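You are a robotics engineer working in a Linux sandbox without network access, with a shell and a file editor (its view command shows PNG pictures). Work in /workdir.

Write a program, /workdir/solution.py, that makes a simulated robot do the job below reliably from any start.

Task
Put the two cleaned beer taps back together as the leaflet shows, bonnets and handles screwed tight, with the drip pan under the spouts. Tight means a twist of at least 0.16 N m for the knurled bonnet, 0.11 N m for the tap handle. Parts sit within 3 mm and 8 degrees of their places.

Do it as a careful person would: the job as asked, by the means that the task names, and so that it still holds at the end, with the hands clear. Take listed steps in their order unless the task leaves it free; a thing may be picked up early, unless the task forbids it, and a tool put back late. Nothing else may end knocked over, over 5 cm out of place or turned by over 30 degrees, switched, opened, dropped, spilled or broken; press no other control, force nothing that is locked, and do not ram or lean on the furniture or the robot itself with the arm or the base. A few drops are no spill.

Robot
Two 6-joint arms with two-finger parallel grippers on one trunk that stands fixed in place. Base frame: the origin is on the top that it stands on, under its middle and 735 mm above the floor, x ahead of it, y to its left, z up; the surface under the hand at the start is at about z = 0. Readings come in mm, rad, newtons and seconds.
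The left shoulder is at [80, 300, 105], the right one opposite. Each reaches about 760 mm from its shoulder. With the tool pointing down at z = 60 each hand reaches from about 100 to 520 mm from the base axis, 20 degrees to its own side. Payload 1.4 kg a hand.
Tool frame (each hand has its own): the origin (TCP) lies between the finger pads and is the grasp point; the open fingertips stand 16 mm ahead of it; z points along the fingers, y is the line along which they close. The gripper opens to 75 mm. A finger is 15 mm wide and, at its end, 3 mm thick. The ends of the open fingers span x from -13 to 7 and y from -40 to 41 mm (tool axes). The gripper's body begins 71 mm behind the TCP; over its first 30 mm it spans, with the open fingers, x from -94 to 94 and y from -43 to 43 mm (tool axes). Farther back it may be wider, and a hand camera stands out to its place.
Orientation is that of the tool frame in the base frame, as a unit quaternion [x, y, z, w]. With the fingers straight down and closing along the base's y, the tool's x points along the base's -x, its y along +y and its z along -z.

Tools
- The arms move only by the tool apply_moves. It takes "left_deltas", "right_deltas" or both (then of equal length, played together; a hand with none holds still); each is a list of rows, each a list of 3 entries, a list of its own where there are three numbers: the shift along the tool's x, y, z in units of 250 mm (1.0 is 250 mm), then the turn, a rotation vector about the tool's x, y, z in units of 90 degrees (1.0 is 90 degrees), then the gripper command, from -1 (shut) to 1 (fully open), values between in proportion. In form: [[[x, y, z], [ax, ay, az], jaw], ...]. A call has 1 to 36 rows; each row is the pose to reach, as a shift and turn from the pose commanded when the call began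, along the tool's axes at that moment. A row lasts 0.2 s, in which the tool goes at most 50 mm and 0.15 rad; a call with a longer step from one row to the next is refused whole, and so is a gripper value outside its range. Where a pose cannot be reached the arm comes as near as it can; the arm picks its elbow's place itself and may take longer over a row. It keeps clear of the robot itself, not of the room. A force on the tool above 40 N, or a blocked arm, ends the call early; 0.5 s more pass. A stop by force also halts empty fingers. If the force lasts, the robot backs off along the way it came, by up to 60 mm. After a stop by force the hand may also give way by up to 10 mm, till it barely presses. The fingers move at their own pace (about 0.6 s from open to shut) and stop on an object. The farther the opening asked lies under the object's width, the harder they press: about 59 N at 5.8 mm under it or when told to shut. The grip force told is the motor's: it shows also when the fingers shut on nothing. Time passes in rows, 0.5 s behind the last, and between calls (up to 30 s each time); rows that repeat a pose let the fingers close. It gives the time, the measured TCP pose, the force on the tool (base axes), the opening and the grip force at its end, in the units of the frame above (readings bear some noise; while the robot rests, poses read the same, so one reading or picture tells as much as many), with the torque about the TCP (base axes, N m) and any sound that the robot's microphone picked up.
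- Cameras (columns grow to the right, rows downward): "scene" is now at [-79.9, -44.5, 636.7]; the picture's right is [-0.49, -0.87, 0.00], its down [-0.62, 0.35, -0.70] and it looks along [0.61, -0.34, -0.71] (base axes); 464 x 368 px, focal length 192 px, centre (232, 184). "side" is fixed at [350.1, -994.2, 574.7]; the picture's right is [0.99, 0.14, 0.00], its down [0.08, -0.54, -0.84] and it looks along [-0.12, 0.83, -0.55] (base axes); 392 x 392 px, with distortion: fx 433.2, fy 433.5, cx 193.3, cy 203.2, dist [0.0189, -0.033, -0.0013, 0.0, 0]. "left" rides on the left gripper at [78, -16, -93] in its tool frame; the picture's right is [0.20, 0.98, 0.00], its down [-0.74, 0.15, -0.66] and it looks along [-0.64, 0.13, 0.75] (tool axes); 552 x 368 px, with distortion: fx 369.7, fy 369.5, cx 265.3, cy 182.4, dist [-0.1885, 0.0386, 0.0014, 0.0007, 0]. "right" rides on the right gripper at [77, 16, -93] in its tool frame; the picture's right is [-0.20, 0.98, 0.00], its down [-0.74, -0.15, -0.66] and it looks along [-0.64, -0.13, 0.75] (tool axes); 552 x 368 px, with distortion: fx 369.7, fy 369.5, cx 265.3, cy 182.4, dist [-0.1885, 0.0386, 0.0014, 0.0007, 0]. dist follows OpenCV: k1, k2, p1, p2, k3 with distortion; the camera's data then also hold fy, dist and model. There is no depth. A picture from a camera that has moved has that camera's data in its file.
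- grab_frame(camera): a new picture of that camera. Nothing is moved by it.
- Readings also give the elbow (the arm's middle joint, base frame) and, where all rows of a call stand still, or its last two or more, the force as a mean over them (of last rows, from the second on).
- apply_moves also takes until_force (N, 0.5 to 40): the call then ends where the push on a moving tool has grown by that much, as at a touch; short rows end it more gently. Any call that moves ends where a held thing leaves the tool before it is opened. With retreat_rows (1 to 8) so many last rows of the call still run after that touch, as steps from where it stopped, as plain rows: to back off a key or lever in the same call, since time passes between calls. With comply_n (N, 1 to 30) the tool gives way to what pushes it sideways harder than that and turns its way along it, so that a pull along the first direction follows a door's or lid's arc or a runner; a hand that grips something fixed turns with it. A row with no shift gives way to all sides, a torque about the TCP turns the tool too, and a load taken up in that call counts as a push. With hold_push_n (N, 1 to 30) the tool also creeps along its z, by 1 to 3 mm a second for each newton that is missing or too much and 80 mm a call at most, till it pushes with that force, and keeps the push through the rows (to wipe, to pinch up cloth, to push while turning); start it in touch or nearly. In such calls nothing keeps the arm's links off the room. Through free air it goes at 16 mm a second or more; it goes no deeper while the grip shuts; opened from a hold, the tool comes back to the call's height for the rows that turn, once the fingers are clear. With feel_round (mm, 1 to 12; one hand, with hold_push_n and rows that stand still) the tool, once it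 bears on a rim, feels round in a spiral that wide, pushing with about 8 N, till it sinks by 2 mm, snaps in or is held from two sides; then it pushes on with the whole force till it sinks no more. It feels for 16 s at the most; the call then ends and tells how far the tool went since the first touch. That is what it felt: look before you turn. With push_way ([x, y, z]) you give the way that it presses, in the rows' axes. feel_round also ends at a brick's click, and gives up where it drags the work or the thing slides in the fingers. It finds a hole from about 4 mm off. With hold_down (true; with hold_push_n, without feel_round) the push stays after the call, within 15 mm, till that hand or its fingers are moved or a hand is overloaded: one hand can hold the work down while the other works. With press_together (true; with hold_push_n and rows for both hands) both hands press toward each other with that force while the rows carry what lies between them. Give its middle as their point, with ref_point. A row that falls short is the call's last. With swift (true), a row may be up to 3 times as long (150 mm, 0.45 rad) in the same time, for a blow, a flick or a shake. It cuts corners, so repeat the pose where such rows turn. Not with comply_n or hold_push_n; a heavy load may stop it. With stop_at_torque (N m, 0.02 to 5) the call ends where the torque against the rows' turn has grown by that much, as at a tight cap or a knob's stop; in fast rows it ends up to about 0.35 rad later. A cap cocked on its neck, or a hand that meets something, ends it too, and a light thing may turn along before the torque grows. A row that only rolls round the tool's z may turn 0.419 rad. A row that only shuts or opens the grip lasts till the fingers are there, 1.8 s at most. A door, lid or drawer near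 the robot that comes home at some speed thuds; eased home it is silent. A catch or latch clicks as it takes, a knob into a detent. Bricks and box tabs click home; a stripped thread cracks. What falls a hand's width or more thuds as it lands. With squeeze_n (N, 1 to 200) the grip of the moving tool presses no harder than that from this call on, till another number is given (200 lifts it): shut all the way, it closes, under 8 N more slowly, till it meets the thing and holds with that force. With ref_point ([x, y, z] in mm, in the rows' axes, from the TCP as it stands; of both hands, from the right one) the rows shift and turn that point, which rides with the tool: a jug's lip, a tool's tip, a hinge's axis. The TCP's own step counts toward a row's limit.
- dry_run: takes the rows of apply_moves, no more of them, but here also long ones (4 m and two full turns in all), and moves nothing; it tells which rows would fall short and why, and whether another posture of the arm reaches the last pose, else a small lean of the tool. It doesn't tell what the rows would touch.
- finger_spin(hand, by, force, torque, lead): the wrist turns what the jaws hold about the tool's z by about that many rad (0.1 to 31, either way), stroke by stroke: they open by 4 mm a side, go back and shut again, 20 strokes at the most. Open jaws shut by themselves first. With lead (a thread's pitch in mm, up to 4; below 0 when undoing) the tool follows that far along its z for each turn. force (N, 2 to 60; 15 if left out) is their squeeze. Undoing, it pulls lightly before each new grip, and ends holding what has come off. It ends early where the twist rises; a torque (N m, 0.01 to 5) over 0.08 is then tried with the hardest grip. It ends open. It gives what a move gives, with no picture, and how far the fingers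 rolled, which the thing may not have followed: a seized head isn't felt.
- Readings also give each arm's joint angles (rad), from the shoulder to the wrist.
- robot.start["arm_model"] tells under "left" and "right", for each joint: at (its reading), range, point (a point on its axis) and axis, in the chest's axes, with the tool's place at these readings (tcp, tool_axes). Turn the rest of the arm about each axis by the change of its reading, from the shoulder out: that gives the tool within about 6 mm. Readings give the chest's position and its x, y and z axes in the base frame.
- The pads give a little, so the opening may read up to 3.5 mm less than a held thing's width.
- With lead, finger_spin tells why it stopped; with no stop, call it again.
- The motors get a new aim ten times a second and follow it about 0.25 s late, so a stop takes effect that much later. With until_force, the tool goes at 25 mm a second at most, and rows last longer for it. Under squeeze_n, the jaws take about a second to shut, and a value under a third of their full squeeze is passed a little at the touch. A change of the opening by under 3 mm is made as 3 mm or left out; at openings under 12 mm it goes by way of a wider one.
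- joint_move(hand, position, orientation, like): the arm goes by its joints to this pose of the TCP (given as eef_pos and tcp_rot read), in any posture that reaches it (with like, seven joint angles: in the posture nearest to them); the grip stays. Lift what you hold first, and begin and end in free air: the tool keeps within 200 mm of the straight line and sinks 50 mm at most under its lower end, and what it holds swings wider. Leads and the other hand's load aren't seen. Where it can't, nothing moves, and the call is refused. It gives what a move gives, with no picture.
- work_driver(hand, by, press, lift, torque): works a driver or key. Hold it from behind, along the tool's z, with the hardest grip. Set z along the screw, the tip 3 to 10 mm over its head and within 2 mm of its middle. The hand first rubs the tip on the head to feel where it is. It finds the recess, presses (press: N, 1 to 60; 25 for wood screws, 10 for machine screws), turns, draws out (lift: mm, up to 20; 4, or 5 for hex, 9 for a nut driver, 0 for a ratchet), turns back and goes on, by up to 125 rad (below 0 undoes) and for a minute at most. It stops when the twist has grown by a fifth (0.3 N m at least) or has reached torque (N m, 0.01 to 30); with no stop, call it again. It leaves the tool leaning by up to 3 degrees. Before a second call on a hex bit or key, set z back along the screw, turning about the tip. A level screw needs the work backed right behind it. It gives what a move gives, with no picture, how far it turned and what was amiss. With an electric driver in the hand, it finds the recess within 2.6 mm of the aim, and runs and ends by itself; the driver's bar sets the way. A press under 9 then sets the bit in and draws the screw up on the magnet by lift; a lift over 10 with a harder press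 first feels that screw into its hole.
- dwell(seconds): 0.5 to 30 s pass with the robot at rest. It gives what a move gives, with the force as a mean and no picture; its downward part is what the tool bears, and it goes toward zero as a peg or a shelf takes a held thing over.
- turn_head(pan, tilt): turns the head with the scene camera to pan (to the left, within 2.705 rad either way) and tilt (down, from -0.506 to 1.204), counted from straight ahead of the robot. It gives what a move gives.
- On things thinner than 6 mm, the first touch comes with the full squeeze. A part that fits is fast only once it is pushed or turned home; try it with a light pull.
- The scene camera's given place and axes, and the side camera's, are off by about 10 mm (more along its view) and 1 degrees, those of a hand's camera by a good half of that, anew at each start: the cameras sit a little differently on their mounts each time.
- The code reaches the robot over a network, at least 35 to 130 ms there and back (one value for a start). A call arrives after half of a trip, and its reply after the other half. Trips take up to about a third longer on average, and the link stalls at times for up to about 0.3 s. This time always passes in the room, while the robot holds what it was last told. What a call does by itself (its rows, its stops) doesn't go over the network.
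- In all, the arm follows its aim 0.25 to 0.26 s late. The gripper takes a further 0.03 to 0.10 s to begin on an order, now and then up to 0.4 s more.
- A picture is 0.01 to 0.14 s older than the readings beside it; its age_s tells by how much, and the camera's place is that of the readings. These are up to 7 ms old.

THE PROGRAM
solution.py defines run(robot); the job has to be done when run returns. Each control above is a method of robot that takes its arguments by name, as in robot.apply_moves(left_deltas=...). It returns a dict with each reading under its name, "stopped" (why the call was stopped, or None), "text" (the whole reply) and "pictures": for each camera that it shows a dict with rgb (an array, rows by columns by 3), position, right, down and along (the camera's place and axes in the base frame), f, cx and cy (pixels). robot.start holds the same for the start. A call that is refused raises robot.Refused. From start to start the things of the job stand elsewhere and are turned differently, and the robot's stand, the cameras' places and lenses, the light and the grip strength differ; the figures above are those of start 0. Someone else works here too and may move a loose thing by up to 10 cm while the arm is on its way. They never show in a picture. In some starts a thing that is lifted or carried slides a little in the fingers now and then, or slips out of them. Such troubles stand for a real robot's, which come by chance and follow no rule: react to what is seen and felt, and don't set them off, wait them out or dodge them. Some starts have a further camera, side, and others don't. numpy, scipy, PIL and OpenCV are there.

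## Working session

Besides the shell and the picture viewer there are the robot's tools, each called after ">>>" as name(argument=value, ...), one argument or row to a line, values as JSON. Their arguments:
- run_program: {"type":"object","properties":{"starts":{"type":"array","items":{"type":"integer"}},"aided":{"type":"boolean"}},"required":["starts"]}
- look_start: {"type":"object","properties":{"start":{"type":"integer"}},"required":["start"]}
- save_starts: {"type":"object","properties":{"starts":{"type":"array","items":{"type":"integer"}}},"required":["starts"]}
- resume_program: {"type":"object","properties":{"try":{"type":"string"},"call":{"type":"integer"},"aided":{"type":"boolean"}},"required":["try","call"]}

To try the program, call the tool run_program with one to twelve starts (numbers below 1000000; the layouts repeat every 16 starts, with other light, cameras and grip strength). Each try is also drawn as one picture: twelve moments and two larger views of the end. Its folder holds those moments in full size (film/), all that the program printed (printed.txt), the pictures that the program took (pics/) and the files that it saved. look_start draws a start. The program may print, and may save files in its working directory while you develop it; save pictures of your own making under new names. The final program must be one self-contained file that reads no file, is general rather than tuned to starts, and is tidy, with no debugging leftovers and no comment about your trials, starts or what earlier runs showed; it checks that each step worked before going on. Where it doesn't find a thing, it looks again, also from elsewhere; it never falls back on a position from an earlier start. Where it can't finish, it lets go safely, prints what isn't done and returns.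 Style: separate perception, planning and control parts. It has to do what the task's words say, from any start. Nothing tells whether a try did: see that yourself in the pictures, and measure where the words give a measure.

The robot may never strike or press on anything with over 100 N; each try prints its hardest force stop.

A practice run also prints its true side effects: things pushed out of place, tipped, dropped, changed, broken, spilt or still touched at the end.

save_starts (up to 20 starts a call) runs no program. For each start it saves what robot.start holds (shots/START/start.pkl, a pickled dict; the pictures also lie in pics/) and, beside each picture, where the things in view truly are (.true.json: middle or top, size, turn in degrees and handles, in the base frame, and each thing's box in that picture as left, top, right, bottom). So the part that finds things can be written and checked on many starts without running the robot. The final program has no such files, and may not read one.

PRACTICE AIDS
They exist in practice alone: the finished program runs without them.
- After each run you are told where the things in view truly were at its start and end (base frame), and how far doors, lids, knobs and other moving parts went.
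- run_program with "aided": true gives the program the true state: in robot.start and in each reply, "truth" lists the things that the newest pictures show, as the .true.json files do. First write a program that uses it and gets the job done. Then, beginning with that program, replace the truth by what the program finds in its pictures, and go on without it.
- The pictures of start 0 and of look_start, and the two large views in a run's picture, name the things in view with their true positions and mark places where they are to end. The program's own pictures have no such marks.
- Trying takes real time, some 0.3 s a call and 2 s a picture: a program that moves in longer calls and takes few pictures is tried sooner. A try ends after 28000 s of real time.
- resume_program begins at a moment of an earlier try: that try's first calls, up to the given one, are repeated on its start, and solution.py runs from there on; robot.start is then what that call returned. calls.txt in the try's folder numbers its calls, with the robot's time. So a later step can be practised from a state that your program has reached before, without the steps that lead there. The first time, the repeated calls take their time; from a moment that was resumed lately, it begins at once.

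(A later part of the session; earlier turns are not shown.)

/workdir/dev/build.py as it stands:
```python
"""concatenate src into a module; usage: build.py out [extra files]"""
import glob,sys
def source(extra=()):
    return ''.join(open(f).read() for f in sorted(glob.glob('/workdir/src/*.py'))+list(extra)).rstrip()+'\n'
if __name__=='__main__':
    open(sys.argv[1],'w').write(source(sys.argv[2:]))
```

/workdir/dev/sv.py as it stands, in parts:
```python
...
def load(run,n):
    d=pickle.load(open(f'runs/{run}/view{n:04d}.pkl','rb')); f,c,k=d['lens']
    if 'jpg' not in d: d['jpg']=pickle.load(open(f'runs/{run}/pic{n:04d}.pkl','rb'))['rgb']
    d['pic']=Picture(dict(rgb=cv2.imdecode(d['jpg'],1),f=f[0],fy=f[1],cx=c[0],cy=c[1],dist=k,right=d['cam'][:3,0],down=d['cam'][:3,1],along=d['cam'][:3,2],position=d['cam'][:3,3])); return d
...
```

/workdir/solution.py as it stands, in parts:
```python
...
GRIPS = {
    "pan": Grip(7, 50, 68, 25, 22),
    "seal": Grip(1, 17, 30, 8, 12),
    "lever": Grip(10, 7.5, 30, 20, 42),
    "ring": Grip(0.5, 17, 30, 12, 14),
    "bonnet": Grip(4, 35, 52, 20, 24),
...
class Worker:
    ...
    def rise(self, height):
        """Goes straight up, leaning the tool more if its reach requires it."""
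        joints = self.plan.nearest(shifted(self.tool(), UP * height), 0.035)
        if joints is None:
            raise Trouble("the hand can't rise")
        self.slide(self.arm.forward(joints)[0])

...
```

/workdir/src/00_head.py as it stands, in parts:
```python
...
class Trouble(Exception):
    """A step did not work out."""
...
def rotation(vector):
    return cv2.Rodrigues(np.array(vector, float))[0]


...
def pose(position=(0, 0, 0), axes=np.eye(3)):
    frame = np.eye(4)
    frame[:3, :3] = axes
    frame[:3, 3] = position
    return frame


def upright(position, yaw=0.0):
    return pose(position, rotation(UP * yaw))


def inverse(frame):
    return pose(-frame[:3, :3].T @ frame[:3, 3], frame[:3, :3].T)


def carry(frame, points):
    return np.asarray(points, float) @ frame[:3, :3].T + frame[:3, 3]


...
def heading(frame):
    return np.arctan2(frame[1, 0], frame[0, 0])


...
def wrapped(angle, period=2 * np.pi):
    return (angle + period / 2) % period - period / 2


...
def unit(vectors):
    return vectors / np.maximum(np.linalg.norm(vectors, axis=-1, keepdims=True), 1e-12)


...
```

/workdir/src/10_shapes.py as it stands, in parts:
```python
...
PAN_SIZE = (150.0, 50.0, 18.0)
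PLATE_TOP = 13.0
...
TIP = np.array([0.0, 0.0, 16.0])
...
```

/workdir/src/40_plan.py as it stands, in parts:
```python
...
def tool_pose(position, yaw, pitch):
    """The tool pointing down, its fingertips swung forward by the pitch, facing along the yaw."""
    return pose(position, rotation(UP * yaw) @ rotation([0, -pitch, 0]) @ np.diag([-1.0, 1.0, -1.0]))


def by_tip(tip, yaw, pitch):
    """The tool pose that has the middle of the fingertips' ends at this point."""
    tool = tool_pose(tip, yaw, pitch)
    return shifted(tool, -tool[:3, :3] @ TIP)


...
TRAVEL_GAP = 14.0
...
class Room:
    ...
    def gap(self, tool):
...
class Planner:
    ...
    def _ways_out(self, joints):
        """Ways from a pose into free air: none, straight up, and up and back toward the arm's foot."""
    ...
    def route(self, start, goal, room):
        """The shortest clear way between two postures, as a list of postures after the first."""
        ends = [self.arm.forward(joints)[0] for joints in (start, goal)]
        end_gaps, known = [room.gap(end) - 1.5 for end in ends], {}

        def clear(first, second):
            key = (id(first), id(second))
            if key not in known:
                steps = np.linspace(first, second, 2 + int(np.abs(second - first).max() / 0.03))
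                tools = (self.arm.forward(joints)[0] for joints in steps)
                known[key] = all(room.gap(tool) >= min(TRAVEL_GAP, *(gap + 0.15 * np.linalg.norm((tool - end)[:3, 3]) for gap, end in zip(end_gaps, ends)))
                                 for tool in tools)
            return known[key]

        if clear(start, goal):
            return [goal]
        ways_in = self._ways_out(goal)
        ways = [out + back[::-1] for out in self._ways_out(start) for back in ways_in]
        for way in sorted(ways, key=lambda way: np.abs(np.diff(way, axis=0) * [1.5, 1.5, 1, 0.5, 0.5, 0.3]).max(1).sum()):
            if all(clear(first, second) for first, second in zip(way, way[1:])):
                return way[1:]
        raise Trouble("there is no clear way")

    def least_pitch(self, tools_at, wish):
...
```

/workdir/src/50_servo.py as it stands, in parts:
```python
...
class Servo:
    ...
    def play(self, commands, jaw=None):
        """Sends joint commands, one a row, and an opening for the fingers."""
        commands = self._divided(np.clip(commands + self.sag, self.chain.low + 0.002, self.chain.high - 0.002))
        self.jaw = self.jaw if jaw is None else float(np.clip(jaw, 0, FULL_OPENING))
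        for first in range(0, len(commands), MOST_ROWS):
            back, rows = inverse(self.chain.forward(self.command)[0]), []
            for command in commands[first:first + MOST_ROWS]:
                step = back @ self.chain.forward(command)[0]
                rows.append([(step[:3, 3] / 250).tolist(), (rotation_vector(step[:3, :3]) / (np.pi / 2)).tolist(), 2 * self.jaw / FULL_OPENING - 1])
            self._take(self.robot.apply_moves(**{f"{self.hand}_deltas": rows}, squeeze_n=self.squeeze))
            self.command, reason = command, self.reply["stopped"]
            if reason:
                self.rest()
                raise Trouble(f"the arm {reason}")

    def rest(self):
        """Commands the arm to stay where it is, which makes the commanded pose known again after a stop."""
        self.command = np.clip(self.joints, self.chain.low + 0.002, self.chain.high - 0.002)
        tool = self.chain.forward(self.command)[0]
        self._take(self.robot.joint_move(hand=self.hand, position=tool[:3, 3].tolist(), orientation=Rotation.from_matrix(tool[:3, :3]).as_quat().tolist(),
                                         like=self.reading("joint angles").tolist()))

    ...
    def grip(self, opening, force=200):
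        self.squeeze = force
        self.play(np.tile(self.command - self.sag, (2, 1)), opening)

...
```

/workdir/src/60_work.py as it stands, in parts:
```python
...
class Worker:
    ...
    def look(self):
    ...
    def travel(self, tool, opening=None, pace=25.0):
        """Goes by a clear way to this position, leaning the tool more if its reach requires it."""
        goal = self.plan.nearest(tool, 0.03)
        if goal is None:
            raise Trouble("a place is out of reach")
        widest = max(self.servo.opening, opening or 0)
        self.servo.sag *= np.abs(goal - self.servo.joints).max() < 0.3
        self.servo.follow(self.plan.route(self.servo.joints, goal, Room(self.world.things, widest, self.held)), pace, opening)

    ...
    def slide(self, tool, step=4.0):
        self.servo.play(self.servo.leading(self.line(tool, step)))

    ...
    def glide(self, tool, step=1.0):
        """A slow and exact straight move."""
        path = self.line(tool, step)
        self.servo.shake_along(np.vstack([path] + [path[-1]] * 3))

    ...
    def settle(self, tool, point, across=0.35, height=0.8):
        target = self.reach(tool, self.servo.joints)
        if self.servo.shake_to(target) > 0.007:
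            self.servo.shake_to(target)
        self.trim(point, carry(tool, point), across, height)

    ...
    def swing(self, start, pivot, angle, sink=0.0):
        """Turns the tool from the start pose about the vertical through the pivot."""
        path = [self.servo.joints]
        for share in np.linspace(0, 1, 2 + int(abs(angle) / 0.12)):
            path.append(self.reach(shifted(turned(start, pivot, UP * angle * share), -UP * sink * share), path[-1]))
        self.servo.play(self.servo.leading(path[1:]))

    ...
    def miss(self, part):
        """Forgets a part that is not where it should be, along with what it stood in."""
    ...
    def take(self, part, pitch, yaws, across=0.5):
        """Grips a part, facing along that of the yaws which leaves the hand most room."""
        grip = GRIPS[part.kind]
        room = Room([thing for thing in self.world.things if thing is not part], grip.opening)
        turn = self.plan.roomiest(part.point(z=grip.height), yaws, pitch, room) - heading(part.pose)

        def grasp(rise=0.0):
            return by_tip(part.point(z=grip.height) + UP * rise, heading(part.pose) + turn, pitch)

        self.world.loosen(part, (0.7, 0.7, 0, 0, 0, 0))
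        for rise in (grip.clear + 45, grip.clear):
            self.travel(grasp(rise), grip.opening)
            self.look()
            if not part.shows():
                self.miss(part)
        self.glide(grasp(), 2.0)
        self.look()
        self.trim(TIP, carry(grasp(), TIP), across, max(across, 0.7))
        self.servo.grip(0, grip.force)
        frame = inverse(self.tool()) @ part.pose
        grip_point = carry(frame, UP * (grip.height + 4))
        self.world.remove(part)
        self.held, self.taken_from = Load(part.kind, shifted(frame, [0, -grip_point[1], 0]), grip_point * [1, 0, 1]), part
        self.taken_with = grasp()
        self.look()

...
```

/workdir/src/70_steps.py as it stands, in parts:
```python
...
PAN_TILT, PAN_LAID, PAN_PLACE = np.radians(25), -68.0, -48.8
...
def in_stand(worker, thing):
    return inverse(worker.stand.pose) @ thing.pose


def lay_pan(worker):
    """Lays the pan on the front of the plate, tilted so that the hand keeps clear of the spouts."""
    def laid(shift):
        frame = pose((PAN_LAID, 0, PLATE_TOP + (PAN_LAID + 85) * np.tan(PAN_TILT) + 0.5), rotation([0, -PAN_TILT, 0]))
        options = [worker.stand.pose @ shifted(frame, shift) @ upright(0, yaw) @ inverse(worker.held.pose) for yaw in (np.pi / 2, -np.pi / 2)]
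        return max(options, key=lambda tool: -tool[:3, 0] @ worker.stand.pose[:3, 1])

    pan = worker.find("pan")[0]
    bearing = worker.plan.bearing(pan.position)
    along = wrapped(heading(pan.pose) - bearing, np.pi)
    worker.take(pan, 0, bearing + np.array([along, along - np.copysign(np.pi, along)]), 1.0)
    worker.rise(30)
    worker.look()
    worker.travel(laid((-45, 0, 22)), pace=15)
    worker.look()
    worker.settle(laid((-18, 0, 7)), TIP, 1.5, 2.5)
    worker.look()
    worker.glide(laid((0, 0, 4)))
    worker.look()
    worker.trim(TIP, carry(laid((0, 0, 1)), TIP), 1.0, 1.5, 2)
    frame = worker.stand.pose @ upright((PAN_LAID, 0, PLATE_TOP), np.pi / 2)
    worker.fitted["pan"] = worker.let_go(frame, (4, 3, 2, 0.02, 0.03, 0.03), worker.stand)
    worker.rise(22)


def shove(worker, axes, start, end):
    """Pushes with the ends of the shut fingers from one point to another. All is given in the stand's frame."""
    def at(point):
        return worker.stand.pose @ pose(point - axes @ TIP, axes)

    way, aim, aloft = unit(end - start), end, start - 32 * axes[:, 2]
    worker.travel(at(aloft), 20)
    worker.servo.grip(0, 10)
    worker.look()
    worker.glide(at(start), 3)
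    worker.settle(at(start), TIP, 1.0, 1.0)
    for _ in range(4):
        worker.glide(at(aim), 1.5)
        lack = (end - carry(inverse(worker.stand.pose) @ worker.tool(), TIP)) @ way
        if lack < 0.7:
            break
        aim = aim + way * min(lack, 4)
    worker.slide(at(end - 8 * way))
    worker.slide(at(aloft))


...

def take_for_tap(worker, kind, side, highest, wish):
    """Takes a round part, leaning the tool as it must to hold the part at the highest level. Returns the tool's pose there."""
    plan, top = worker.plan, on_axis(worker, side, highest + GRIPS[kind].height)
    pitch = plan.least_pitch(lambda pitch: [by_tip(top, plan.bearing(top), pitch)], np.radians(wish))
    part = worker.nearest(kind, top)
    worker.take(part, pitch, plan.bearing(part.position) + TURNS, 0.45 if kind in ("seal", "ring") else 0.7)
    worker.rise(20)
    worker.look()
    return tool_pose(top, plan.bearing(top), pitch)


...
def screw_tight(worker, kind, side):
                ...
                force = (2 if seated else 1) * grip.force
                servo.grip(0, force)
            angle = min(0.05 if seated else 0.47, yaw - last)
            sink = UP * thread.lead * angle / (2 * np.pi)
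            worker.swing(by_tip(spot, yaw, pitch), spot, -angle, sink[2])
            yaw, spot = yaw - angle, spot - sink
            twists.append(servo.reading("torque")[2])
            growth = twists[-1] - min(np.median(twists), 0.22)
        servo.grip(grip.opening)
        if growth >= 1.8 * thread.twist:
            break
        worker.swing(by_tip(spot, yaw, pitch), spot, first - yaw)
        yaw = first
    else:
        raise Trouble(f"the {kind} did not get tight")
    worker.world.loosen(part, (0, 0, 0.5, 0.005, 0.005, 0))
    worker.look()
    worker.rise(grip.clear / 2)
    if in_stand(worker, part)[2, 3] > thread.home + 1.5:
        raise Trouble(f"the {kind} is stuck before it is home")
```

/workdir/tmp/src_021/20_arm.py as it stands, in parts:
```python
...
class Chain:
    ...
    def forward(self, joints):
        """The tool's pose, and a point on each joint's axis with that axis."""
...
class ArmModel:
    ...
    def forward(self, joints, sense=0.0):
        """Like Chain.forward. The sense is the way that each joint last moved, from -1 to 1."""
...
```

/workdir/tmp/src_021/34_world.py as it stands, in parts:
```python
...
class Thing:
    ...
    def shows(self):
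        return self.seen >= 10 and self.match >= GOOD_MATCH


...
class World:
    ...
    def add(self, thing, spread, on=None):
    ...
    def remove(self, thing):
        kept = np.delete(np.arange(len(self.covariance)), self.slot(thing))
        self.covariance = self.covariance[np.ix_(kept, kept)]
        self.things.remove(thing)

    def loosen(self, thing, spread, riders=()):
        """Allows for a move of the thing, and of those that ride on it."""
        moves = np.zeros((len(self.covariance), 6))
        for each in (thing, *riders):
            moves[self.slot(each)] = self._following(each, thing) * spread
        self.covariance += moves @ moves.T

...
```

```bash
cd /workdir && python - <<'E'
def sub(p,a,b):
    s=open(p).read(); assert s.count(a)==1,(p,a,s.count(a)); open(p,'w').write(s.replace(a,b))
sub('src/50_servo.py','''            if reason:
                self.rest()
                raise Trouble(f"the arm {reason}")
''','''            if reason or "out of reach" in self.reply["text"]:
                self.rest()
            if reason:
                raise Trouble(f"the arm {reason}")
''')
sub('src/60_work.py','''        for rise in (grip.clear + 45, grip.clear):
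            self.travel(grasp(rise), grip.opening)
''','''        for back, rise in ((grip.clear + 45, 0), (0, grip.clear)):
            self.travel(grasp(rise) @ pose((0, 0, -back)), grip.opening)
''')
sub('src/60_work.py','''        widest = max(self.servo.opening, opening or 0)
''','''        if np.abs(self.servo.command - self.servo.sag - self.servo.joints).max() > 0.05:
            self.servo.rest()
        widest = max(self.servo.opening, opening or 0)
''')
sub('src/40_plan.py','''        ends = [self.arm.forward(joints)[0] for joints in (start, goal)]
        end_gaps, known = [room.gap(end) - 1.5 for end in ends], {}

        def clear(first, second):
            key = (id(first), id(second))
            if key not in known:
                steps = np.linspace(first, second, 2 + int(np.abs(second - first).max() / 0.03))
                tools = (self.arm.forward(joints)[0] for joints in steps)
                known[key] = all(room.gap(tool) >= min(TRAVEL_GAP, *(gap + 0.15 * np.linalg.norm((tool - end)[:3, 3]) for gap, end in zip(end_gaps, ends)))
                                 for tool in tools)
            return known[key]

        if clear(start, goal):
            return [goal]
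        ways_in = self._ways_out(goal)
        ways = [out + back[::-1] for out in self._ways_out(start) for back in ways_in]
        for way in sorted(ways, key=lambda way: np.abs(np.diff(way, axis=0) * [1.5, 1.5, 1, 0.5, 0.5, 0.3]).max(1).sum()):
            if all(clear(first, second) for first, second in zip(way, way[1:])):
                return way[1:]
        raise Trouble("there is no clear way")
''','''        ends = [(tool[:3, 3], room.gap(tool) - 1.5) for tool in (self.arm.forward(joints)[0] for joints in (start, goal))]
        known = {}

        def is_free(joints, widening):
            tool = self.arm.forward(joints)[0]
            return room.gap(tool) >= min(TRAVEL_GAP, *(gap + widening * np.linalg.norm(tool[:3, 3] - end) for end, gap in ends))

        def is_clear(first, second, widening):
            key = (id(first), id(second), widening)
            if key not in known:
                steps = np.linspace(first, second, 2 + int(np.abs(second - first).max() / 0.03))
                known[key] = all(is_free(joints, widening) for joints in steps)
            return known[key]

        if is_clear(start, goal, 0.15):
            return [goal]
        ways_in = self._ways_out(goal)
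        ways = [out + back[::-1] for out in self._ways_out(start) for back in ways_in]
        ways.sort(key=lambda way: np.abs(np.diff(way, axis=0) * [1.5, 1.5, 1, 0.5, 0.5, 0.3]).max(1).sum())
        for widening in (0.15, 0.03):
            for way in ways:
                if all(is_clear(first, second, widening) for first, second in zip(way, way[1:])):
                    return way[1:]
        raise Trouble("there is no clear way")
''')
p='src/70_steps.py'
sub(p,'(4, 3, 2, 0.02, 0.03, 0.03), worker.stand)','(4, 4, 2, 0.03, 0.03, 0.04), worker.stand)')
s=open(p).read(); a=s.index('def shove('); b=s.index('def take_for_tap(')
s=s[:a]+'''def shove(worker, facing, start, end):
    """Pushes with the ends of the shut fingers from one point to another. All is given in the stand's frame."""
    axes = rotation([0, -PAN_TILT, 0]) @ tool_pose(0, facing, 0)[:3, :3]

    def at(point):
        return worker.stand.pose @ pose(point - axes @ TIP, axes)

    way, aim, aloft = unit(end - start), end, start - 32 * axes[:, 2]
    worker.travel(at(aloft))
    worker.look()
    worker.glide(at(start), 3)
    worker.settle(at(start), TIP, 1.0, 1.0)
    for _ in range(4):
        worker.glide(at(aim), 1.5)
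        lack = (end - carry(inverse(worker.stand.pose) @ worker.tool(), TIP)) @ way
        if lack < 0.7:
            break
        aim = aim + way * min(lack, 4)
    worker.slide(at(end - 8 * way))
    worker.slide(at(end - 8 * way - 32 * axes[:, 2]))


def measure_pan(worker):
    """The pose of the laid pan in the stand's frame, seen from both sides."""
    pan = worker.fitted["pan"]
    for doubt in (0, 1, 2):
        worker.world.loosen(pan, doubt * np.array([6, 6, 2, 0.02, 0.02, 0.06]))
        for across in (-20, 20):
            worker.travel(worker.stand.pose @ by_tip((-112, across, 85), 0, np.radians(10)), 0)
            worker.look()
        if pan.shows() and pan.match > 0.65:
            return in_stand(worker, pan)
    worker.miss(pan)


def push_pan(worker):
    """Pushes the pan to the middle between the rails and back under the spouts."""
    pan = worker.fitted["pan"]
    for _ in range(6):
        frame = measure_pan(worker)
        x, y, z = frame[:3, 3]
        if abs(y) > 1.6:
            side = np.sign(y)
            end = np.array([x - 8, side * (PAN_SIZE[0] / 2 + 6.5), PLATE_TOP + 14])
            shove(worker, side * np.pi / 2, end + [0, y + side * 7, 0], end)
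            y = 0
        elif x < PAN_PLACE - 1.6 or abs(wrapped(heading(frame) - np.pi / 2, np.pi)) > 0.05:
            end = np.array([PAN_PLACE - PAN_SIZE[1] / 2 - 2.6, 0, PLATE_TOP + 8])
            shove(worker, np.pi / 2, end + [x - PAN_PLACE - 8, 0, 0], end)
            x = PAN_PLACE
        elif z < PLATE_TOP + 2:
            return
        worker.world.remove(pan)
        pan.pose = worker.stand.pose @ upright((x, y, PLATE_TOP), np.pi / 2)
        worker.world.add(pan, (2.5, 2, 1, 0.01, 0.02, 0.03), worker.stand)
        worker.world.loosen(worker.stand, (0.5, 0.5, 0, 0, 0, 0.003), worker.fitted.values())
    raise Trouble("the pan did not get to its place")


'''+s[b:]
open(p,'w').write(s)
sub(p,'''        servo.grip(grip.opening)
        if growth >= 1.8 * thread.twist:
            break
        worker.swing(by_tip(spot, yaw, pitch), spot, first - yaw)
        yaw = first
    else:
        raise Trouble(f"the {kind} did not get tight")
''','''        if growth >= 1.8 * thread.twist:
            break
        servo.grip(grip.opening)
        worker.swing(by_tip(spot, yaw, pitch), spot, first - yaw)
        yaw = first
    else:
        raise Trouble(f"the {kind} did not get tight")
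    servo.rest()
    servo.grip(grip.opening)
''')
E
grep -h "held \[" runs/023_start*/trace.txt | python -c "
import sys,re,collections
d=collections.defaultdict(list)
for l in sys.stdin:
    m=re.search(r'\] ([0-9.]+) (\d+)$',l.strip()); n=int(m.group(2)); d[n//20*20].append(float(m.group(1)))
import numpy as np
for k in sorted(d): print(k,len(d[k]),np.percentile(d[k],[0,5,50]).round(2))"
for s in 0 2 6; do grep -E "swing -" runs/023_start$s/trace.txt | awk '{printf "%s/%s ", $3,$5}' | python -c "
import sys
v=[x.split('/') for x in sys.stdin.read().split()]; T=[float(b) for a,b in v]
import numpy as np
print(np.percentile(T,[0,5,50,95]),[ (v[i-2],v[i-1],v[i]) for i in range(len(v)) if T[i]>.2])"; done
```

```text
20 48 [0.69 0.73 0.8 ]
60 82 [0.62 0.65 0.74]
80 73 [0.65 0.67 0.76]
100 19 [0.75 0.75 0.8 ]
120 30 [0.74 0.76 0.81]
140 40 [0.72 0.74 0.8 ]
160 8 [0.75 0.76 0.8 ]
320 5 [0.53 0.53 0.58]
380 15 [0.53 0.54 0.67]
420 10 [0.69 0.69 0.7 ]
[0.04 0.07 0.1  0.2 ] [(['-0.47', '0.09'], ['-0.47', '0.12'], ['-0.47', '0.47']), (['-0.47', '0.09'], ['-0.47', '0.15'], ['-0.47', '0.37']), (['-0.47', '0.15'], ['-0.47', '0.37'], ['-0.05', '0.36']), (['-0.47', '0.37'], ['-0.05', '0.36'], ['-0.05', '0.31']), (['-0.05', '0.31'], ['-0.05', '0.2'], ['-0.05', '0.23']), (['-0.05', '0.2'], ['-0.05', '0.23'], ['-0.05', '0.5']), (['-0.39', '0.07'], ['-0.47', '0.12'], ['-0.47', '0.26']), (['-0.47', '0.12'], ['-0.47', '0.26'], ['-0.05', '0.3']), (['-0.47', '0.26'], ['-0.05', '0.3'], ['-0.05', '0.5']), (['-0.47', '0.11'], ['-0.29', '0.12'], ['-0.47', '0.27']), (['-0.29', '0.12'], ['-0.47', '0.27'], ['-0.05', '0.44'])]
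[0.06  0.08  0.11  0.155] [(['-0.47', '0.07'], ['-0.47', '0.13'], ['-0.47', '0.44']), (['-0.47', '0.09'], ['-0.47', '0.17'], ['-0.47', '0.36']), (['-0.47', '0.17'], ['-0.47', '0.36'], ['-0.05', '0.43']), (['-0.39', '0.1'], ['-0.47', '0.14'], ['-0.47', '0.31']), (['-0.39', '0.13'], ['-0.47', '0.08'], ['-0.47', '0.32'])]
[0.05 0.08 0.11 0.16] [(['-0.47', '0.16'], ['-0.47', '0.11'], ['-0.47', '0.51']), (['-0.47', '0.12'], ['-0.47', '0.13'], ['-0.47', '0.38']), (['-0.47', '0.13'], ['-0.47', '0.38'], ['-0.05', '0.43']), (['-0.39', '0.11'], ['-0.47', '0.13'], ['-0.47', '0.3']), (['-0.47', '0.13'], ['-0.47', '0.3'], ['-0.05', '0.29']), (['-0.47', '0.3'], ['-0.05', '0.29'], ['-0.05', '0.32']), (['-0.39', '0.12'], ['-0.47', '0.13'], ['-0.47', '0.28']), (['-0.47', '0.13'], ['-0.47', '0.28'], ['-0.05', '0.29']), (['-0.47', '0.28'], ['-0.05', '0.29'], ['-0.05', '0.65'])]
```

```bash
cd /workdir && cat > dev/tw.py <<'E'
"""true turn of each screwed part since it was let go, with the torque reading, near the end"""
import pickle,sys,numpy as np
def table(run,show=6):
    L=pickle.load(open(f'/workdir/runs/{run}/log.pkl','rb')); seq={}
    for n,name,r in L:
        for t in r.get('truth',[]):
            k=t['name'].split()[-1]
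            if k in('bonnet','handle') and t['centre'][2]>130 and name!='grab_frame' and 'right_torque' in r and t['centre'][2]<(148.5 if k=='bonnet' else 219.5) and abs(t['centre'][0]-371)<4:
                seq.setdefault((k,int(t['centre'][1]>-262)),[]).append((n,t['yaw'],r['right_torque'][2],t['centre'][2],r['right_opening']))
    for key,v in seq.items():
        a=np.array(v); y=-np.degrees(np.unwrap(np.radians(a[:,1]))); y-=y[0]
        end=np.argmax(y>=y.max()-.5); out=[f'{y[i]:.0f}:{a[i,2]:.2f}' for i in range(max(0,end-show),min(len(a),end+4))]
        print(run,key,'z0',a[0,3],'final',round(y[-1]),' '.join(out))
for r in sys.argv[1:]: table(r)
E
python dev/tw.py 023_start{0,1,2,6}; ls -d runs/01[6-9]* runs/02[012]*; python - <<'E'
import pickle,glob
for run in ('017_start2','018_start2'):
    L=pickle.load(open(f'/workdir/runs/{run}/log.pkl','rb'))
    print(run,[(n,t['yaw'],r['right_torque'][2]) for n,name,r in L for t in r.get('truth',[]) if 'bonnet' in t['name'] and t['centre'][2]>130 and 'right_torque' in r and name!='grab_frame'][-(14 if '017' in run else 60):][:40])
E
```

```text
023_start0 ('bonnet', 0) z0 147.0 final 1215 1113:0.10 1113:-0.09 1113:-0.01 1139:0.07 1166:0.09 1193:0.12 1215:0.47 1215:0.06 1215:0.01 1215:-0.07
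023_start0 ('bonnet', 1) z0 147.0 final 1214 1122:-0.05 1122:-0.03 1122:-0.02 1147:0.09 1174:0.09 1201:0.15 1214:0.37 1214:0.35 1214:0.36 1214:0.31
023_start0 ('handle', 0) z0 218.0 final 1441 1390:0.03 1390:-0.02 1415:0.12 1436:0.26 1438:0.29 1440:0.30 1442:0.50 1441:0.07 1441:0.05 1441:-0.09
023_start0 ('handle', 1) z0 218.0 final 1441 1397:0.11 1415:0.12 1415:-0.01 1415:-0.10 1415:-0.11 1439:0.27 1441:0.30 1441:0.44 1441:0.06 1441:-0.02
023_start1 ('bonnet', 0) z0 147.0 final 1215 1110:-0.07 1110:-0.06 1136:0.09 1163:0.11 1190:0.13 1215:0.48 1216:-0.04 1216:-0.09 1216:-0.09 1216:0.06
023_start2 ('bonnet', 0) z0 147.0 final 1215 1116:0.06 1116:-0.11 1116:0.01 1141:0.10 1168:0.07 1195:0.13 1216:0.44 1216:0.09 1216:-0.01 1216:-0.09
023_start2 ('bonnet', 1) z0 147.0 final 1215 1117:0.07 1117:-0.06 1117:-0.07 1142:0.15 1170:0.09 1198:0.17 1215:0.36 1215:0.39 1215:0.43 1215:0.10
023_start2 ('handle', 0) z0 218.0 final 1437 1385:0.10 1386:0.10 1386:-0.06 1386:-0.09 1411:0.14 1436:0.31 1437:0.13 1437:-0.03 1437:-0.10 1437:0.10
023_start2 ('handle', 1) z0 218.0 final 1435 1381:0.13 1382:0.11 1382:-0.07 1382:-0.08 1408:0.08 1434:0.32 1435:0.12 1435:0.01 1435:0.02 1435:0.00
023_start6 ('bonnet', 0) z0 147.0 final 1216 1112:0.05 1112:-0.09 1112:-0.10 1137:0.10 1164:0.16 1192:0.11 1216:0.51 1216:0.07 1216:0.01 1216:-0.08
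023_start6 ('bonnet', 1) z0 147.0 final 1216 1120:-0.08 1120:-0.01 1120:0.03 1145:0.10 1174:0.12 1199:0.13 1216:0.38 1216:0.38 1216:0.43 1216:0.08
023_start6 ('handle', 0) z0 218.0 final 1441 1385:-0.06 1411:0.13 1434:0.30 1435:0.30 1437:0.29 1440:0.32 1441:0.10 1441:0.03 1441:-0.01 1441:-0.01
023_start6 ('handle', 1) z0 218.0 final 1441 1385:0.02 1385:0.01 1410:0.13 1437:0.28 1438:0.31 1440:0.29 1441:0.65 1441:0.12 1441:-0.03 1441:0.00
runs/016_start2
runs/017_start2
runs/018_start2
runs/019_start2
runs/020_start2
runs/021_start2
runs/022_start2
017_start2 [(55, 61.0, -0.06), (57, 61.0, 0.04), (58, 61.0, 0.0), (59, 61.0, 0.08), (60, -87.0, 0.14), (61, -88.0, 0.03), (63, -88.0, -0.07), (65, -88.0, 0.02), (66, -88.0, 0.06), (67, -88.0, -0.02), (68, 174.0, -0.14), (69, 174.0, -0.07), (71, 174.0, -0.1), (72, 174.0, 0.01)]
018_start2 [(1, 174.0, 0.0), (2, 174.0, 0.02), (4, 174.0, -0.01), (5, 174.0, 0.02), (6, 174.0, -0.01), (7, 174.0, 0.02), (8, -114.0, -0.11), (9, -113.0, 0.13), (10, -169.0, 0.1), (11, -169.0, -0.05), (12, 159.0, 0.85), (13, 159.0, 0.12), (14, 159.0, 0.03), (15, 159.0, -0.04), (16, 159.0, -0.02), (17, 159.0, -0.02), (18, 158.0, 0.8), (19, 157.0, 0.07), (20, 157.0, -0.01), (21, 157.0, -0.02)]
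```

```bash
cd /workdir && cat > dev/noscrew.py <<'E'

def screw_tight(worker,kind,side): worker.rise(GRIPS[kind].clear/2)
E
python dev/build.py solution.py dev/harness.py dev/noscrew.py && python dev/fake.py 023_start3 panf "
import sys; M=sys.modules['solution']; M.Thing.shows=lambda s:True
for y in (-8,8,3):
  for x in (-72,-49):
    pan=w.fitted['pan']; pan.match=.8; pan.pose=w.stand.pose@upright((x,y,13),np.pi/2); push_pan(w)
" 2>&1 | tail -5; grep -E "shove|TROU" tmp/fake/trace.txt | cut -c1-100
```

```text
ok 95 269.4999999999999
[2|3] shove [-80.  -96.5  27. ] [-80.  -81.5  27. ] pan [-72.  -8.  13.] [90.  0. -0.] 0.8 []
[11|30] shove [-107.6    0.    21. ] [-76.4   0.   21. ] pan [-72.  -0.  13.] [90.  0. -0.] 0.8 []
[23|65] shove [-57.  -96.5  27. ] [-57.  -81.5  27. ] pan [-49.  -8.  13.] [90.  0. -0.] 0.8 []
[34|94] shove [-80.   96.5  27. ] [-80.   81.5  27. ] pan [-72.   8.  13.] [90.  0. -0.] 0.8 []
[43|121] shove [-107.6    0.    21. ] [-76.4   0.   21. ] pan [-72.  -0.  13.] [90.  0. -0.] 0.8 []
[55|156] shove [-57.   96.5  27. ] [-57.   81.5  27. ] pan [-49.   8.  13.] [90.  0. -0.] 0.8 []
[66|184] shove [-80.   91.5  27. ] [-80.   81.5  27. ] pan [-72.   3.  13.] [90.  0. -0.] 0.8 []
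[75|211] shove [-107.6    0.    21. ] [-76.4   0.   21. ] pan [-72.  -0.  13.] [90.  0. -0.] 0.8 []
[87|246] shove [-57.   91.5  27. ] [-57.   81.5  27. ] pan [-49.   3.  13.] [90.  0. -0.] 0.8 []
```

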